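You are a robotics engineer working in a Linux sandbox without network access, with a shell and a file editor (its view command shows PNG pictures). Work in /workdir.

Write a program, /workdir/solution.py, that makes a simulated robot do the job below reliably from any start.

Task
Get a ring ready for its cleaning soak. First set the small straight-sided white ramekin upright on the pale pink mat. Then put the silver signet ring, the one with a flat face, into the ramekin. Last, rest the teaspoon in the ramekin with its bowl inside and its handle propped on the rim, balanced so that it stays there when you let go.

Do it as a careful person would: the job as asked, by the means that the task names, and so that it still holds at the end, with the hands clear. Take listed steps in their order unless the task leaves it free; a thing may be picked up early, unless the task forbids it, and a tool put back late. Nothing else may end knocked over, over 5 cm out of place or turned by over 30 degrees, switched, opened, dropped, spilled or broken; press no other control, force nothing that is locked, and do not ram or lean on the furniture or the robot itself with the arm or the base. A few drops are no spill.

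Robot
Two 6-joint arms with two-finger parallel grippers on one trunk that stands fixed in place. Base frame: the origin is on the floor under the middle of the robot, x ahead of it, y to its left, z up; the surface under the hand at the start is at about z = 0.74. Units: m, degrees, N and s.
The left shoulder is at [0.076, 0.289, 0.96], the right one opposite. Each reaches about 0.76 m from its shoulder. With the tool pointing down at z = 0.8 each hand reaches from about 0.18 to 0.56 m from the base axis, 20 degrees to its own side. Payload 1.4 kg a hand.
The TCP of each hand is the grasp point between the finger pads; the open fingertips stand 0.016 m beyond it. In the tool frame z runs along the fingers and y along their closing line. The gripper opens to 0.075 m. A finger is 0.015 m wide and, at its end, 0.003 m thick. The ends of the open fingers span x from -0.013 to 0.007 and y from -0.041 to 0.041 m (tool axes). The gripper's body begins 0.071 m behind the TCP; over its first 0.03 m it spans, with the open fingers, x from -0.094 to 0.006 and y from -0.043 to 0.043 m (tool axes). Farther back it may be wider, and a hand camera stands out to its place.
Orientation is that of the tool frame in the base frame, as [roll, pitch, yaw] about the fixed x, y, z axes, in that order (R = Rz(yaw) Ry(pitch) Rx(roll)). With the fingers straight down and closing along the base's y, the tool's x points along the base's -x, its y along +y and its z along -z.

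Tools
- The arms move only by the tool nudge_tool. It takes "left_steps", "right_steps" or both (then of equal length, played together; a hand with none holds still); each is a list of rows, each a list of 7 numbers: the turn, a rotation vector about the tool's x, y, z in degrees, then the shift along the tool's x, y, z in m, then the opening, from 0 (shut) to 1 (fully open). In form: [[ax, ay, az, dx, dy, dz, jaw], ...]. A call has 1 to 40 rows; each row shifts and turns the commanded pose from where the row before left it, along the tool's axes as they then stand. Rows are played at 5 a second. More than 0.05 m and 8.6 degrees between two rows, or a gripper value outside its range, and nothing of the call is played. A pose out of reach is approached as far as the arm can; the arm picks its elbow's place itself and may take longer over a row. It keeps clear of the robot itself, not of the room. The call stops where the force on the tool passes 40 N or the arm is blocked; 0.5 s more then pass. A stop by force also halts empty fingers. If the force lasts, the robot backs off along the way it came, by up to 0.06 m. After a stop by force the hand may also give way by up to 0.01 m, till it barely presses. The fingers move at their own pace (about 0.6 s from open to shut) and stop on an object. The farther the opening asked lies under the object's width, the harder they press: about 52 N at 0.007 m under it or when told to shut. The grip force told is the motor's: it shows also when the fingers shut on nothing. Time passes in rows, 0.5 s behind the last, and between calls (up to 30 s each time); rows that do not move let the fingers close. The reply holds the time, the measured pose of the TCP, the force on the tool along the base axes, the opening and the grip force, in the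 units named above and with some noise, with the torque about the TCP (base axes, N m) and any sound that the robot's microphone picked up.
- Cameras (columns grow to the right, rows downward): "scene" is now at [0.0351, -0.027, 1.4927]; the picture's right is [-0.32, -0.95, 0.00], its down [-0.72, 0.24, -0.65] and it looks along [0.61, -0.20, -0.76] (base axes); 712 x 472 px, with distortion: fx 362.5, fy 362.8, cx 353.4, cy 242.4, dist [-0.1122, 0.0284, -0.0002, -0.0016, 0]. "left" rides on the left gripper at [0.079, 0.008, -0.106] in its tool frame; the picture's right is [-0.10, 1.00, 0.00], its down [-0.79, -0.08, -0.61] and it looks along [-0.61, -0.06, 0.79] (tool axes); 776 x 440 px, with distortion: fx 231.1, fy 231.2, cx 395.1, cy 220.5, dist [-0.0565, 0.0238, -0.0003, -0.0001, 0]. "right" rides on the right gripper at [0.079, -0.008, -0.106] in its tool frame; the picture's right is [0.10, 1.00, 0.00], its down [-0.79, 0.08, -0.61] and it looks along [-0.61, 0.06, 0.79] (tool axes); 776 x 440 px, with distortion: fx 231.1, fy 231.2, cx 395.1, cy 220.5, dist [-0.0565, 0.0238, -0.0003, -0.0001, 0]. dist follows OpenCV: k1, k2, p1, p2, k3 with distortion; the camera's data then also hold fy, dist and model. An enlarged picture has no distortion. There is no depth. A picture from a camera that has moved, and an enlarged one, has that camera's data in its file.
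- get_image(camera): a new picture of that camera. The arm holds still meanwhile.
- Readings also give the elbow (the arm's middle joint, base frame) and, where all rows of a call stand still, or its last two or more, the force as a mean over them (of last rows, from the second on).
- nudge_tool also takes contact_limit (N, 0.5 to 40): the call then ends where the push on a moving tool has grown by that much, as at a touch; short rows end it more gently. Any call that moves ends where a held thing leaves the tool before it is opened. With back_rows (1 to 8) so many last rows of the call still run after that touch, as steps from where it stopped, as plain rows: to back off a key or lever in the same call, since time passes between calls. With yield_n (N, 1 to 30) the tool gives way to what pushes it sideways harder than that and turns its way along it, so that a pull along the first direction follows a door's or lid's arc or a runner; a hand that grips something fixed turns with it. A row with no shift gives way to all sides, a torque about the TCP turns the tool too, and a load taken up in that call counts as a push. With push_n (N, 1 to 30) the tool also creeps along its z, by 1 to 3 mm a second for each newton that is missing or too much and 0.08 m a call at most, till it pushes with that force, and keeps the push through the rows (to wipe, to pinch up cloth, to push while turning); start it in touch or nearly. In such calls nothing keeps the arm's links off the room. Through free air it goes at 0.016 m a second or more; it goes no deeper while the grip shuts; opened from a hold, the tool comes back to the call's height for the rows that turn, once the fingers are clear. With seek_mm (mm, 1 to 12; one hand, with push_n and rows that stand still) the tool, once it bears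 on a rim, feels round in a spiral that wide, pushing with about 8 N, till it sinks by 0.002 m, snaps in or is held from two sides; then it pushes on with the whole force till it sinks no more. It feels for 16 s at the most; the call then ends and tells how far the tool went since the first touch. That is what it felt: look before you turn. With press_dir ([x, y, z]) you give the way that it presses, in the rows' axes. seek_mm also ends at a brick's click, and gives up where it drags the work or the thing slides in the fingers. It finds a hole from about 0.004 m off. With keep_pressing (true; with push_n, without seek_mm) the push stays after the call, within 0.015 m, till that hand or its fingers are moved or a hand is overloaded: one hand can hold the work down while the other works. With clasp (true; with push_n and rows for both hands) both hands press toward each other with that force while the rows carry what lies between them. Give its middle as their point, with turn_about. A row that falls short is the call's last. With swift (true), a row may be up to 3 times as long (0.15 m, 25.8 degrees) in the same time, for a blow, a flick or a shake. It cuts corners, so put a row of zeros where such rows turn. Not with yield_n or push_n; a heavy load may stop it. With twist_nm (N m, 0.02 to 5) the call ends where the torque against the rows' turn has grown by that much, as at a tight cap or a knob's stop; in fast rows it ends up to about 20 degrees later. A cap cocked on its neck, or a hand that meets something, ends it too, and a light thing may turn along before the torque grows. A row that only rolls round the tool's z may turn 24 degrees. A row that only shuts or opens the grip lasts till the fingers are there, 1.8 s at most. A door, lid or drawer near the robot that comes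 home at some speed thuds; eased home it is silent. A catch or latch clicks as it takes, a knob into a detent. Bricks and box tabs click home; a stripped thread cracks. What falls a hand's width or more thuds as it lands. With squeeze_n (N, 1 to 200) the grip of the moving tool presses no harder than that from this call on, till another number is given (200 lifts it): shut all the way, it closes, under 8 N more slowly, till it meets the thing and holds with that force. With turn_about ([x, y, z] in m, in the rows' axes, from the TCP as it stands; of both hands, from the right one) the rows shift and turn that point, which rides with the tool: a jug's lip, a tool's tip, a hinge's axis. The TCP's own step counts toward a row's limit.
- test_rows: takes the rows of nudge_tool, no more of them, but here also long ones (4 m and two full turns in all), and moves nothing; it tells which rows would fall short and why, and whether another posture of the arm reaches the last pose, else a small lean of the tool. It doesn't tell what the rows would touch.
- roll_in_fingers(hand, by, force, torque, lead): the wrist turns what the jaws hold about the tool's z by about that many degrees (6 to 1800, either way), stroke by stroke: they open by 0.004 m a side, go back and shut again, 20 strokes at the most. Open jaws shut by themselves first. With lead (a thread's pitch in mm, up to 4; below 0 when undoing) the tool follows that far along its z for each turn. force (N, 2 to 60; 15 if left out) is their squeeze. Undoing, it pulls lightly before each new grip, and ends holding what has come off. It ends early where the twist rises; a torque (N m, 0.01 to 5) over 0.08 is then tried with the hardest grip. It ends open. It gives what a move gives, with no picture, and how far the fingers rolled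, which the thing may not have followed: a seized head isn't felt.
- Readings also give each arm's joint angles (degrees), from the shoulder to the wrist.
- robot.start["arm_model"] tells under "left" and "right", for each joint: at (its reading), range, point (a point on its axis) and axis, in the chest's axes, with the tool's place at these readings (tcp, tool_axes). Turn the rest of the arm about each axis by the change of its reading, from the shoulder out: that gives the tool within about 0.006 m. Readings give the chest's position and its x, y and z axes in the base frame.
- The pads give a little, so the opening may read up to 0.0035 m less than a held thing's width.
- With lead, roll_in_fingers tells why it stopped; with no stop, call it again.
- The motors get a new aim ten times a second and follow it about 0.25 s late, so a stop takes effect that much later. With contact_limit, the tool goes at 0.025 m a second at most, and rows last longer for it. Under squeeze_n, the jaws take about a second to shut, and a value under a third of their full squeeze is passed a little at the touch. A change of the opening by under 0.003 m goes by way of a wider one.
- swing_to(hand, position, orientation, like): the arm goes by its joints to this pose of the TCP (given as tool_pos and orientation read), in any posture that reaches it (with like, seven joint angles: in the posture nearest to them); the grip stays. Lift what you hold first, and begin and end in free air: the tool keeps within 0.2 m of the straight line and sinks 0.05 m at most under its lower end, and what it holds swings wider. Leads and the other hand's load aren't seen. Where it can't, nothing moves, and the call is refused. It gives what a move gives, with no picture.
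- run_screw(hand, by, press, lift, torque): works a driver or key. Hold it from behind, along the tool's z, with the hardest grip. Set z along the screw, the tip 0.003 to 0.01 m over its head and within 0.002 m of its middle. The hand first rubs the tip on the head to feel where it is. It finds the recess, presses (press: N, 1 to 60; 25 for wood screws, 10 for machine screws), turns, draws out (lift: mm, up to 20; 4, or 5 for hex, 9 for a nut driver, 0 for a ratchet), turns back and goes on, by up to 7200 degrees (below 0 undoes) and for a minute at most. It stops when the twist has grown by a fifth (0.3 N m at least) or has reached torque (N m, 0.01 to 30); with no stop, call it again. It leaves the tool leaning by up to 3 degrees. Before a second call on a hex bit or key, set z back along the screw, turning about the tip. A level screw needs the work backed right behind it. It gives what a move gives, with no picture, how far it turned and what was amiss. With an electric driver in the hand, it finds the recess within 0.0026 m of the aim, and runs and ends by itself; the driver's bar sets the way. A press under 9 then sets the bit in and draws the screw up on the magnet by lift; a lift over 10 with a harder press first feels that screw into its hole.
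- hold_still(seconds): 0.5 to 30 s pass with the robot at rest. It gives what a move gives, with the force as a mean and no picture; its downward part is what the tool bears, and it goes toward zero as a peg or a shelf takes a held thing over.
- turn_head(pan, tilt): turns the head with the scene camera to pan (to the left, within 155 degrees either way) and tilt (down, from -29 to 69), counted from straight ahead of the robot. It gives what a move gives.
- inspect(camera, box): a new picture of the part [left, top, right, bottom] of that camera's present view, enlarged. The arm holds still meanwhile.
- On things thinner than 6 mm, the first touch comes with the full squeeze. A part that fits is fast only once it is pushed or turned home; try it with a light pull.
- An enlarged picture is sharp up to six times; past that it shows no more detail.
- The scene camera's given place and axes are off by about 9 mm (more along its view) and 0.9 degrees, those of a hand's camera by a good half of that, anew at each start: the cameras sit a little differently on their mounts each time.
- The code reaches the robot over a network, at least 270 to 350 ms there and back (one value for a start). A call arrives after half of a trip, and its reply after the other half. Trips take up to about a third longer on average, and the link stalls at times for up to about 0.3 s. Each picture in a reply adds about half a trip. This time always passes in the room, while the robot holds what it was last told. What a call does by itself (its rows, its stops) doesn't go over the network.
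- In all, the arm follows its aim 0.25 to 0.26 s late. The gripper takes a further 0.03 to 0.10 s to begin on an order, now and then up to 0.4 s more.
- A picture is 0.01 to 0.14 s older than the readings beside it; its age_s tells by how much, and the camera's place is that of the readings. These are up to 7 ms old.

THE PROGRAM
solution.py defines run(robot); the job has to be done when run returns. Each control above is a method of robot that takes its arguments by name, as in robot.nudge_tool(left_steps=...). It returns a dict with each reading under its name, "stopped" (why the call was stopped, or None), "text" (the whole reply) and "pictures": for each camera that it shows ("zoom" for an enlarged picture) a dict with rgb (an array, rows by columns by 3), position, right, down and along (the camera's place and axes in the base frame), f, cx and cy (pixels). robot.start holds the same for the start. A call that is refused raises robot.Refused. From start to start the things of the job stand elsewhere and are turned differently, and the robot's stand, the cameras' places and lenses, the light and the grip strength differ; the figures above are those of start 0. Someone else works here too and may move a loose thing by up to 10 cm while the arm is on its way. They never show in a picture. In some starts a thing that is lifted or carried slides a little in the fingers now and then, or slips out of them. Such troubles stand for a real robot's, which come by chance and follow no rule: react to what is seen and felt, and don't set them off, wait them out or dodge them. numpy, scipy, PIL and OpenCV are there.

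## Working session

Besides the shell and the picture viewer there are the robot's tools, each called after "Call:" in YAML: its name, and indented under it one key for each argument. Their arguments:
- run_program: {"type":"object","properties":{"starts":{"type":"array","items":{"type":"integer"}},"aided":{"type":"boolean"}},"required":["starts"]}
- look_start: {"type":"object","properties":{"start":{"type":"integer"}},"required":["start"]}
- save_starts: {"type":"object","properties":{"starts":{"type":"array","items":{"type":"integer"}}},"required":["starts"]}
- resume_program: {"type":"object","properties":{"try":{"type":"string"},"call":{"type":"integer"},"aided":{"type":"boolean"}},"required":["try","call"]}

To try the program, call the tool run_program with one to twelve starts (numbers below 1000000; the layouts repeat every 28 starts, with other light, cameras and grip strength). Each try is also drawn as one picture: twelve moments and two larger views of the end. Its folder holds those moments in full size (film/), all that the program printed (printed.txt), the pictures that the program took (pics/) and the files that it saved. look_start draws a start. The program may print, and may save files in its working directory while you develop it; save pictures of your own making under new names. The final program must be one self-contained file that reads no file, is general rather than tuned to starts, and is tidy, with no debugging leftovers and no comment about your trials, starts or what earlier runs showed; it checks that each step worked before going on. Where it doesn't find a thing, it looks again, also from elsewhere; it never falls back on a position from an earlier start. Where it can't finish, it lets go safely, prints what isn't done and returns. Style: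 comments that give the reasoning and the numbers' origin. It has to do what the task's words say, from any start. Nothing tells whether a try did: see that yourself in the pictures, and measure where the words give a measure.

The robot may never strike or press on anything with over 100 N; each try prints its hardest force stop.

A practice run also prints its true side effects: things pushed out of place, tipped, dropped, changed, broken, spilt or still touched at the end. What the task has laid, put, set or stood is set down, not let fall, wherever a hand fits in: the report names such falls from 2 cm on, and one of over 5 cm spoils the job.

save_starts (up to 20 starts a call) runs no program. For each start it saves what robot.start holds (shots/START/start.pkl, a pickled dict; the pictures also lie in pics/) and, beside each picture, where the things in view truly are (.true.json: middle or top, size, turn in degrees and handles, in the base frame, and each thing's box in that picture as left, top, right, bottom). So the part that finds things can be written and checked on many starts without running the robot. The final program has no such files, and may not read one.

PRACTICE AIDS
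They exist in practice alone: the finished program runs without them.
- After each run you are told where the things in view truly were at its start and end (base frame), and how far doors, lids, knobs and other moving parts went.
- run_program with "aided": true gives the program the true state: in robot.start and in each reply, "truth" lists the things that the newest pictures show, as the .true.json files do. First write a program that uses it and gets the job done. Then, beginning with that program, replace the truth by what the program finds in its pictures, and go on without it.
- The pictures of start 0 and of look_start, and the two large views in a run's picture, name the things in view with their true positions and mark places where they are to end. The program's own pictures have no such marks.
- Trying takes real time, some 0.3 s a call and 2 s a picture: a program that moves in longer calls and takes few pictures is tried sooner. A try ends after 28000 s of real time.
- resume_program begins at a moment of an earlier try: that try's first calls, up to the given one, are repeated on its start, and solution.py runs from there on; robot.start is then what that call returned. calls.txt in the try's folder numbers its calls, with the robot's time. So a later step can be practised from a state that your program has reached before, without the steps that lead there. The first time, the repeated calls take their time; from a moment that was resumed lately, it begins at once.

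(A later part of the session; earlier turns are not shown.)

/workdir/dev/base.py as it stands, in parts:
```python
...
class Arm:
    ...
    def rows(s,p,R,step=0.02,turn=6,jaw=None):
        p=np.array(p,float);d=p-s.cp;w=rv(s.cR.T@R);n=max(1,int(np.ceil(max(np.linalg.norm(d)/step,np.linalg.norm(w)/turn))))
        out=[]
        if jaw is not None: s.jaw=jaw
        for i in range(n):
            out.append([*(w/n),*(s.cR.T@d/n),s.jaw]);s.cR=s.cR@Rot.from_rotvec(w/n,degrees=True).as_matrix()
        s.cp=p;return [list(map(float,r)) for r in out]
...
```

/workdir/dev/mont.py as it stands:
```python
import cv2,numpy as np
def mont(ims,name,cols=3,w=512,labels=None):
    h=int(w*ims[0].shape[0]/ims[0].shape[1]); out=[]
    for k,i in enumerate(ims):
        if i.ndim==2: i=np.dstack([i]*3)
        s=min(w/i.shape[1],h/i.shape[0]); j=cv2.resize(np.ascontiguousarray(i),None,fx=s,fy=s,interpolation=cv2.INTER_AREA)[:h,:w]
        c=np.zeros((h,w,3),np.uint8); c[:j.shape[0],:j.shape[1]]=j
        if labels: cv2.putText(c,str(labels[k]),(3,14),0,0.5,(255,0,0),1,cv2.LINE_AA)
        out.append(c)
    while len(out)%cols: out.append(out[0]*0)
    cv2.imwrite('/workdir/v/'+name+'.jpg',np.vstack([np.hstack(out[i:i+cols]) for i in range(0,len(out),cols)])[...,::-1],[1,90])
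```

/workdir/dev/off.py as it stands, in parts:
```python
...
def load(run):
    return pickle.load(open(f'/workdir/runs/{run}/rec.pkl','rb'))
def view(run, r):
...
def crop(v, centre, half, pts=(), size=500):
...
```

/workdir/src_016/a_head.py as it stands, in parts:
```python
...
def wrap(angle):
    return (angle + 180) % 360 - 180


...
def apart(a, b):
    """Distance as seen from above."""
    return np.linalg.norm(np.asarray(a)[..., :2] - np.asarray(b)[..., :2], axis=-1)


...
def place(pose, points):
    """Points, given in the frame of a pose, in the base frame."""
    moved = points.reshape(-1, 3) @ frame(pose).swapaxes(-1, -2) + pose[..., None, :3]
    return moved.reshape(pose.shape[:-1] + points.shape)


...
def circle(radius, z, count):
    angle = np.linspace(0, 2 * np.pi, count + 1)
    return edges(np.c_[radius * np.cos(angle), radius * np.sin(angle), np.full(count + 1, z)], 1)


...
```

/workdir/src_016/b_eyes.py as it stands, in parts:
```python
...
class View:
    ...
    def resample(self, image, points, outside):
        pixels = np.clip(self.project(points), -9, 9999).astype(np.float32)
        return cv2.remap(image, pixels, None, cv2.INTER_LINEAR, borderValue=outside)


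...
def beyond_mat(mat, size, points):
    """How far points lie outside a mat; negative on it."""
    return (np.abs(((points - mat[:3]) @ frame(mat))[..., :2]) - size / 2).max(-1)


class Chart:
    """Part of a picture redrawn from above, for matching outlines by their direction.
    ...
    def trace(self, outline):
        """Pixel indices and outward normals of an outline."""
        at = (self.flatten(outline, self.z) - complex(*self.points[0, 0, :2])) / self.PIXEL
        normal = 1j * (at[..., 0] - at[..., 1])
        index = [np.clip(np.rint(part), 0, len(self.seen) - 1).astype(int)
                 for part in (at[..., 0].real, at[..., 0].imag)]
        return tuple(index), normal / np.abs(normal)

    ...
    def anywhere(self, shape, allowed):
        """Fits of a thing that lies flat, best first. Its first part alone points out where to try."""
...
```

```bash
cd /workdir; nproc; ls runs | grep 017; cat > dev/cands.py <<'EOF'
import sys,glob,os; sys.path.insert(0,'/workdir/dev')
from off import *
from multiprocessing import Pool
cv2.setNumThreads(1)
SH={'ramekin':P.RAMEKIN_SHAPE,'ring':P.RING_SHAPE,'spoon':P.SPOON_SHAPE}
def true_pose(r,k):
    t=r['truth'].get(k)
    if t is None: return None
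    c=np.array(t[0]); 
    if k=='spoon':
        a=np.radians(t[1]); return np.r_[c[0]+.046*np.cos(a),c[1]+.046*np.sin(a),c[2],t[1]+180,0,0]
    return np.r_[c,0,0,0]
def one(a):
    run,n=a; R=load(run); r=R[n]; v=view(run,r); mats=r['cam'][2]; out=[]
    ray=v.axes@np.r_[(np.array(v.rgb.shape[1::-1])/2-v.middle)/v.focal,1]; spot=v.position+ray*(P.MAT-v.position[2])/ray[2]
    off=lambda p: np.min([P.beyond_mat(*q,p) for q in zip(mats,P.MAT_SIZES)],0)
    for k,sh in SH.items():
        ch=P.Chart(v,spot,0.26,P.MAT+sh.level); t=true_pose(r,k)
        for pose,s in ch.anywhere(sh,lambda p: off(p)<0.35)[:4]:
            ok=t is not None and P.apart(pose,t)<0.035 and (sh.round or abs(P.wrap(pose[3]-t[3]))<15)
            if s>0.33 or ok: out.append(dict(run=run,n=n,k=k,pose=pose,s=s,ok=ok,t=t,off=off(pose[:3])))
    return out
if __name__=='__main__':
    jobs=[]
    for run in sorted(os.listdir('/workdir/runs')):
        if run[:3] in sys.argv[2:] and os.path.exists(f'/workdir/runs/{run}/rec.pkl'):
            R=load(run); z=[r['n'] for r in R if r['name']=='scene zoom' and 'cam' in r and r['pic']['f']<1250]
            jobs+=[(run,n) for n in z[:40]]
    print(len(jobs))
    with Pool() as p: C=sum(p.map(one,jobs,1),[])
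    pickle.dump(C,open(sys.argv[1],'wb')); print(len(C))
EOF
time OMP_NUM_THREADS=1 timeout 570 python3 dev/cands.py dev/c1.pkl 017 016
```

```text
2
017_start0
017_start1
017_start10
017_start11
017_start12
017_start2
017_start3
017_start4
017_start5
017_start6
017_start7
017_start8
288
2067
real	2m27.614s
user	4m38.174s
sys	0m10.506s
```

```bash
cd /workdir; cat > dev/c_look.py <<'EOF'
import sys; sys.path.insert(0,'/workdir/dev')
from off import *
C=pickle.load(open('dev/c1.pkl','rb')); RR={}
def V(c):
    if c['run'] not in RR: RR[c['run']]=load(c['run'])
    return view(c['run'],RR[c['run']][c['n']])
if __name__=='__main__':
  for k in ('ramekin','ring','spoon'):
    best={}
    for c in C:
        if c['k']==k and c['ok']: best[c['run'],c['n']]=max(best.get((c['run'],c['n']),0),c['s'])
    byrun={}
    for (run,n),s in best.items(): byrun.setdefault(run,[]).append(round(s,2))
    print(k); 
    for run,s in byrun.items(): print('   ',run,*s)
    F=sorted([c for c in C if c['k']==k and not c['ok']],key=lambda c:-c['s'])
    print('  false',[round(float(c['s']),2) for c in F[:30]])
    if k==sys.argv[1]:
        sh={'ramekin':P.RAMEKIN_SHAPE,'ring':P.RING_SHAPE,'spoon':P.SPOON_SHAPE}[k]; ims=[];lab=[]
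        for c in F[:24]:
            pts=P.place(c['pose'],np.concatenate([p[::2,0] for p,_ in sh.parts])); ims.append(crop(V(c),pts.mean(0),110 if k=='spoon' else 60,[pts],260)); lab.append('%s %d %.2f'%(c['run'][2:],c['n'],c['s']))
        mont(ims,'a',6,260,lab)
EOF
python3 dev/c_look.py spoon
```

```text
ramekin
    016_start21 0.84 0.53 0.52 0.54 0.54 0.54 0.54 0.51 0.56 0.57
    016_start24 0.82 0.68 0.72 0.72
    016_start3 0.87 0.59 0.58 0.6 0.62 0.58 0.58 0.57 0.63
    016_start5 0.77 0.65 0.64 0.32 0.65 0.28 0.57 0.28 0.65 0.74 0.61 0.48 0.31 0.41 0.5 0.67 0.5 0.49 0.66 0.64 0.75 0.64 0.63 0.66 0.65
    016_start6 0.82 0.84 0.84 0.65 0.67 0.77 0.69 0.63 0.71 0.69 0.81 0.7 0.68 0.63 0.68 0.7 0.69 0.69
    016_start9 0.79 0.65 0.69 0.7 0.74 0.69 0.69 0.66
    017_start0 0.77 0.74 0.91 0.77
    017_start1 0.84 0.84 0.84 0.83 0.84
    017_start10 0.8 0.79 0.8 0.79
    017_start11 0.9 0.89 0.9 0.27
    017_start12 0.77 0.75 0.76
    017_start2 0.76 0.71 0.77 0.88
    017_start3 0.86 0.84 0.83
    017_start4 0.71 0.72 0.73 0.9
    017_start5 0.77 0.79 0.86 0.76
    017_start6 0.83 0.86 0.67 0.87
    017_start7 0.74 0.79 0.79
    017_start8 0.88 0.88 0.88 0.87 0.87
  false [0.4, 0.38, 0.37, 0.37, 0.36, 0.36, 0.35, 0.35, 0.35, 0.35, 0.35, 0.35, 0.35, 0.34, 0.34, 0.34, 0.34, 0.34, 0.34, 0.34, 0.34, 0.34, 0.34, 0.33, 0.33, 0.33, 0.33, 0.33, 0.33, 0.33]
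ring
    016_start21 0.64 0.65 0.57 0.54 0.56 0.54 0.54 0.42 0.42
    016_start24 0.65 0.65 0.59
    016_start3 0.67 0.67 0.58 0.59 0.56 0.56 0.56 0.57
    016_start5 0.73 0.73 0.63 0.63 0.62 0.63 0.74 0.57 0.61 0.64 0.62 0.57 0.6 0.6 0.63 0.64 0.62 0.56 0.6 0.56
    016_start6 0.78 0.77 0.77 0.78 0.66 0.7 0.58 0.54 0.56 0.55 0.57 0.55 0.57 0.55 0.51 0.55 0.55 0.55
    016_start9 0.7 0.7 0.65 0.64 0.62 0.65 0.59 0.38
    017_start0 0.65 0.66 0.64 0.68 0.65 0.68 0.63
    017_start1 0.53 0.51 0.55 0.56 0.54 0.57 0.6
    017_start10 0.72 0.7 0.72 0.75 0.74
    017_start11 0.57 0.59 0.6 0.55 0.66 0.66 0.56
    017_start12 0.69 0.71 0.69 0.68 0.69
    017_start2 0.58 0.66 0.66 0.72
    017_start3 0.68 0.66 0.68 0.7 0.65
    017_start4 0.67 0.67 0.63 0.66 0.64 0.63 0.7
    017_start5 0.73 0.73 0.73 0.74 0.72
    017_start6 0.79 0.78 0.79
    017_start7 0.72 0.65 0.74 0.5 0.67 0.77
    017_start8 0.65 0.63 0.69 0.67 0.65
  false [0.57, 0.54, 0.54, 0.54, 0.54, 0.52, 0.51, 0.5, 0.5, 0.49, 0.49, 0.48, 0.48, 0.48, 0.48, 0.48, 0.48, 0.48, 0.47, 0.47, 0.47, 0.46, 0.46, 0.45, 0.45, 0.45, 0.45, 0.45, 0.44, 0.44]
spoon
    016_start21 0.72 0.7 0.7 0.68 0.43 0.6
    016_start24 0.67 0.66 0.67 0.5
    016_start3 0.7 0.63 0.58 0.58
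    016_start5 0.65 0.5 0.53 0.49 0.52
    016_start6 0.71 0.73 0.73 0.72
    016_start9 0.7 0.75 0.75 0.54
    017_start0 0.72 0.71 0.73 0.7
    017_start1 0.69 0.69 0.45 0.69
    017_start10 0.6 0.53 0.62 0.62
    017_start11 0.66 0.66 0.68 0.68
    017_start12 0.72 0.72 0.71 0.71
    017_start2 0.71 0.71 0.7 0.71
    017_start3 0.7 0.71 0.7 0.7
    017_start4 0.64 0.66 0.59 0.66
    017_start5 0.64 0.62
    017_start6 0.73 0.75
    017_start7 0.63 0.64
    017_start8 0.66 0.66 0.68 0.68 0.58
  false [0.62, 0.62, 0.62, 0.62, 0.59, 0.58, 0.58, 0.58, 0.58, 0.58, 0.58, 0.58, 0.57, 0.57, 0.57, 0.57, 0.57, 0.57, 0.56, 0.56, 0.56, 0.56, 0.56, 0.56, 0.56, 0.56, 0.56, 0.56, 0.56, 0.56]
```

View /workdir/v/a.jpg

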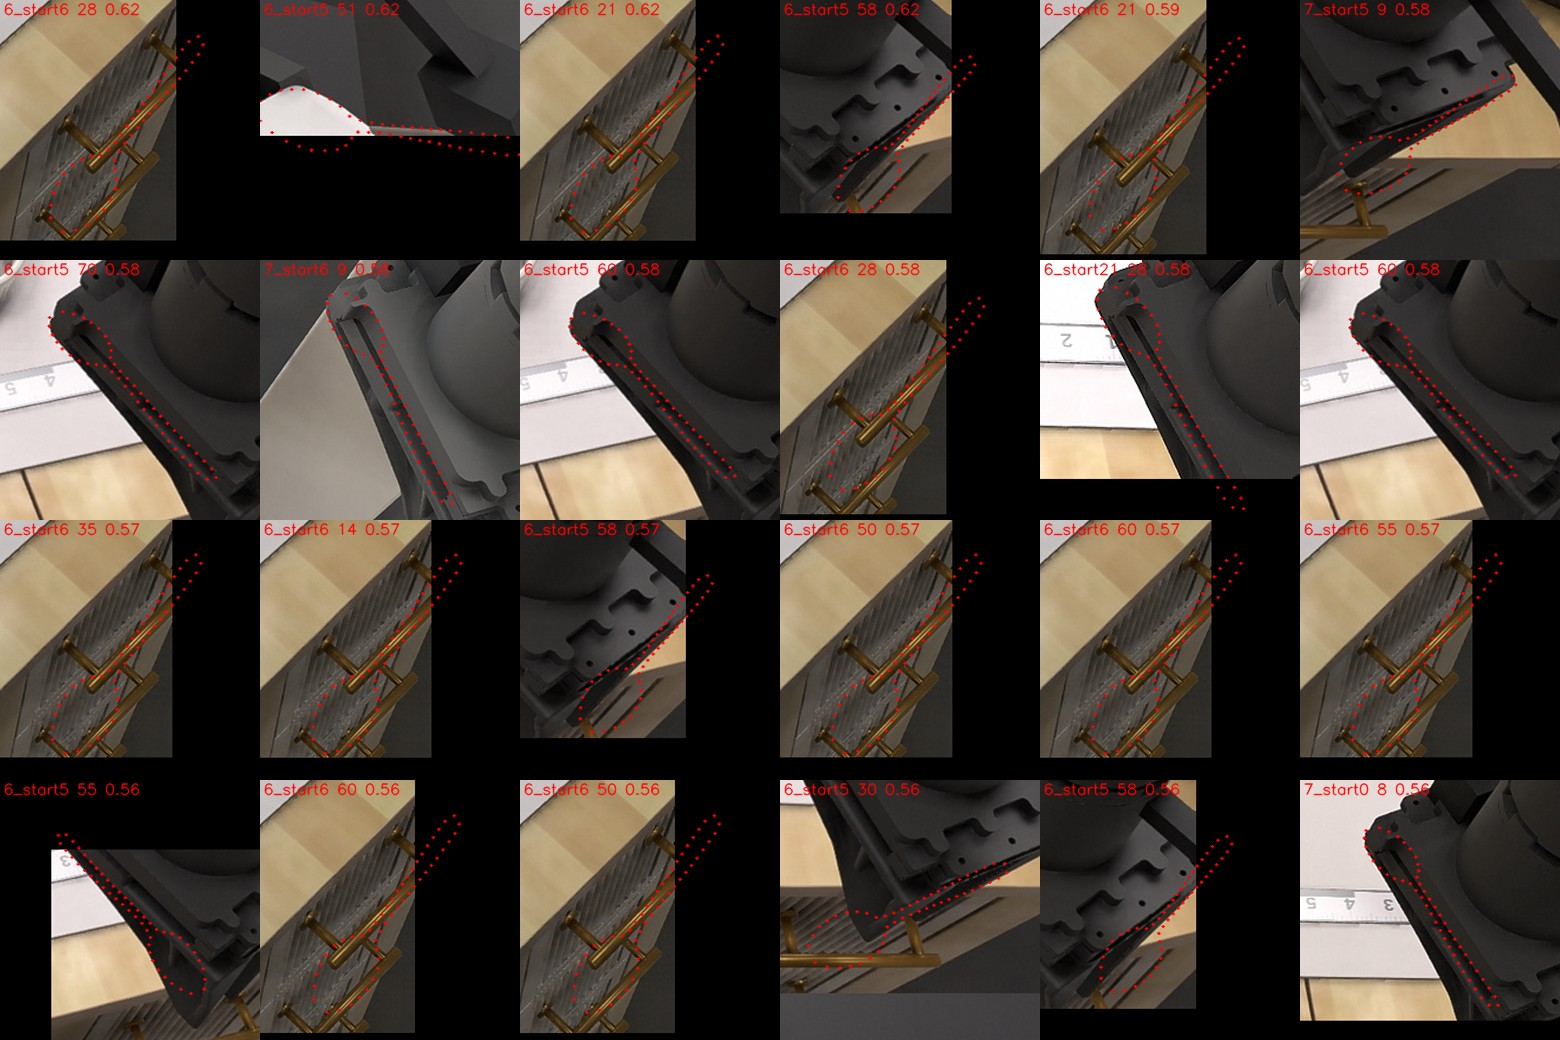

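```bash
cd /workdir; cat > dev/c_feat.py <<'EOF'
import sys; sys.path.insert(0,'/workdir/dev')
from c_look import *
out=[]
for c in C:
    if c['k']=='ramekin' or c['s']<0.38: continue
    sh={'ring':P.RING_SHAPE,'spoon':P.SPOON_SHAPE}[c['k']]; v=V(c)
    ch=P.Chart(v,c['pose'],0.14 if c['k']=='spoon' else 0.04,P.MAT+sh.level)
    L=np.log(v.resample(v.rgb,ch.points,0).mean(2)+20)
    o=P.place(c['pose'],sh.parts[0][0] if sh.round else np.concatenate([p for p,_ in sh.parts]))
    (i,j),nrm=ch.trace(o); f={}
    def at(d):
        return tuple(np.clip(np.rint(k+part(nrm)*d/ch.PIXEL),0,len(L)-1).astype(int) for k,part in ((i,np.real),(j,np.imag)))
    for d in (-1.5,-3,4,6,9):
        ix=at(d/1e3); s=ch.seen[ix]
        f['e',d]=np.abs(ch.crossing[ix])[s].mean() if s.any() else 1; f['L',d]=L[ix][s].mean() if s.any() else 0
    ix=at(-.0015); ox=at(.006); s=ch.seen[ix]&ch.seen[ox]
    f['dark']=np.mean(np.clip((L[ox]-L[ix])[s]/0.3,-1,1)) if s.any() else 0
    f['seen']=s.mean()
    out.append(dict(c,f=f))
pickle.dump(out,open('dev/c2.pkl','wb'))
EOF
time python3 dev/c_feat.py; cat > dev/c_plot.py <<'EOF'
import pickle,numpy as np,cv2
C=pickle.load(open('dev/c2.pkl','rb')); rows=[]
for k in ('spoon','ring'):
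    row=[]
    for name,fn,lo,hi in (('edge6',lambda f:f['e',6],0,1),('dark',lambda f:f['dark'],-1,1),('Ldiff',lambda f:f['L',6]-f['L',-1.5],-.5,1.2)):
        im=np.full((450,500,3),255,np.uint8)
        for t in np.arange(.4,.81,.1): cv2.line(im,(int((t-.35)*1000),0),(int((t-.35)*1000),450),(220,220,220))
        for t in np.arange(-1,1.2,.2): y=int(450-450*(t-lo)/(hi-lo)); cv2.line(im,(0,y),(500,y),(220,220,220)); cv2.putText(im,'%.1f'%t,(0,y),0,.4,(0,0,0))
        for c in C:
            if c['k']==k: cv2.circle(im,(int((c['s']-.35)*1000),int(450-450*(fn(c['f'])-lo)/(hi-lo))),3,(0,160,0) if c['ok'] else (0,0,255),-1 if c['f']['seen']>.9 else 1)
        cv2.putText(im,k+' '+name,(40,15),0,.5,(0,0,0)); row.append(im)
    rows.append(np.hstack(row))
cv2.imwrite('v/a.jpg',np.vstack(rows))
EOF
python3 dev/c_plot.py
```

```text
real	0m39.188s
user	0m33.444s
sys	0m5.620s
```

View /workdir/v/a.jpg

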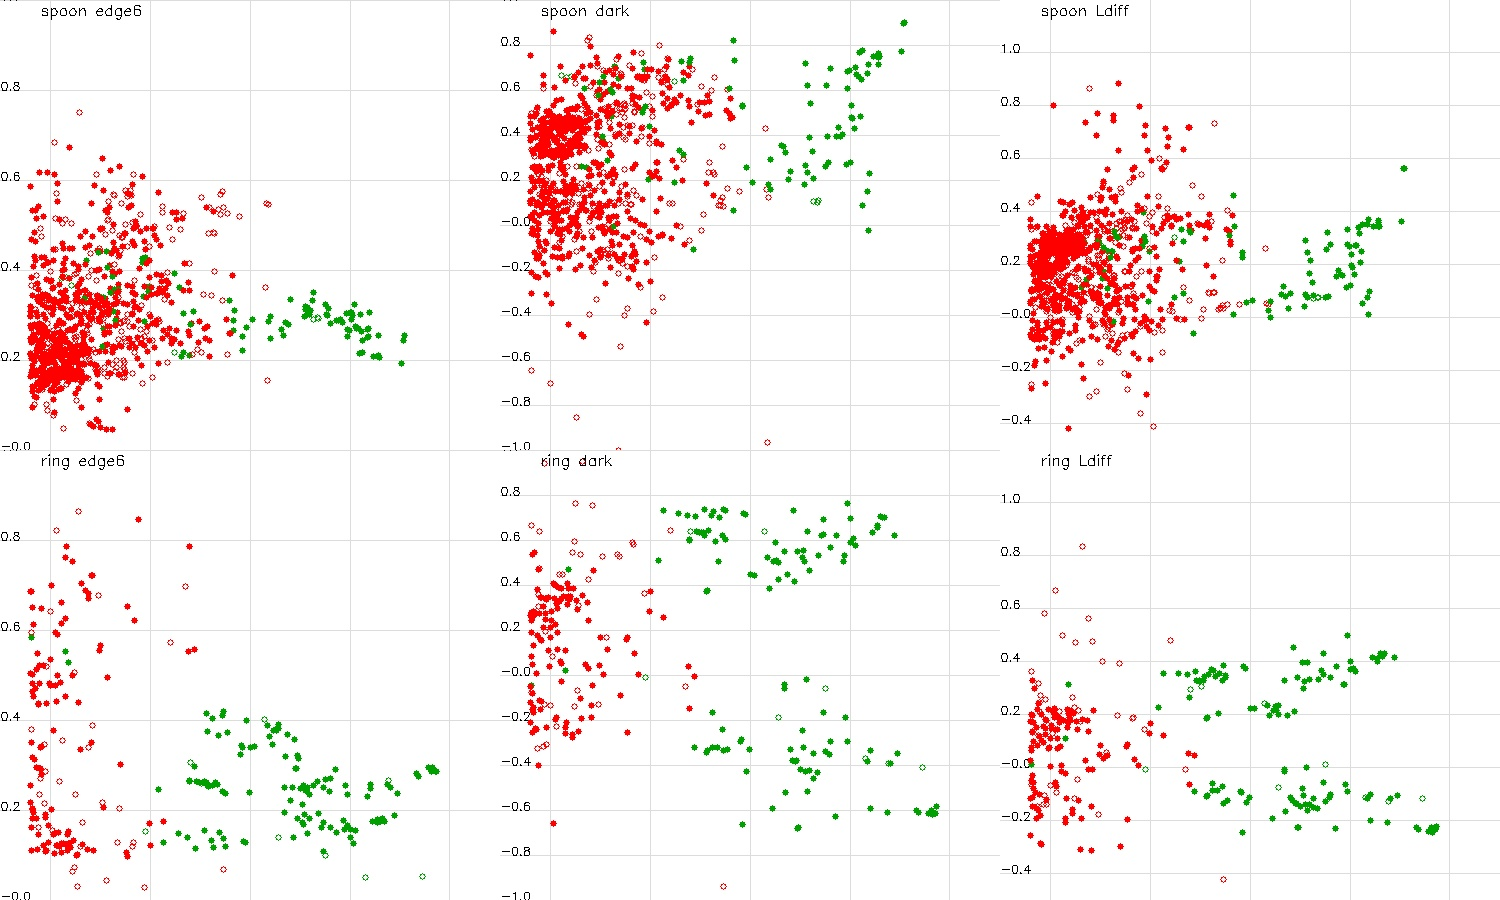

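```bash
cd /workdir; cat > dev/c_feat.py <<'EOF'
import sys; sys.path.insert(0,'/workdir/dev')
from c_look import *
out=[]
for c in C:
    if c['k']=='ramekin' or c['s']<0.40: continue
    sh={'ring':P.RING_SHAPE,'spoon':P.SPOON_SHAPE}[c['k']]; v=V(c)
    ch=P.Chart(v,c['pose'],0.14 if c['k']=='spoon' else 0.04,P.MAT+sh.level)
    M=v.resample(v.rgb,ch.points,0).max(2)
    o=P.place(c['pose'],sh.parts[0][0] if sh.round else np.concatenate([p for p,_ in sh.parts]))
    (i,j),nrm=ch.trace(o); f={}
    def at(d):
        return tuple(np.clip(np.rint(k+part(nrm)*d/ch.PIXEL),0,len(M)-1).astype(int) for k,part in ((i,np.real),(j,np.imag)))
    for d in (4,6,9,12):
        ix=at(d/1e3); s=ch.seen[ix]
        f['e',d]=np.abs(ch.crossing[ix])[s].mean() if s.any() else 1; f['M',d]=M[ix][s] if s.any() else np.zeros(1)
    f['seen']=ch.seen[i,j].mean()
    out.append(dict(c,f=f))
pickle.dump(out,open('dev/c2.pkl','wb'))
EOF
python3 dev/c_feat.py; sed -i "s/(('edge6'.*/(('edge12',lambda f:f['e',12],0,1),('lit',lambda f:(f['M',9]>110).mean(),-.1,1.1),('q25',lambda f:np.percentile(f['M',9],25)\/255,0,1.05)):/" dev/c_plot.py; python3 dev/c_plot.py
```

```text
(no output)
```

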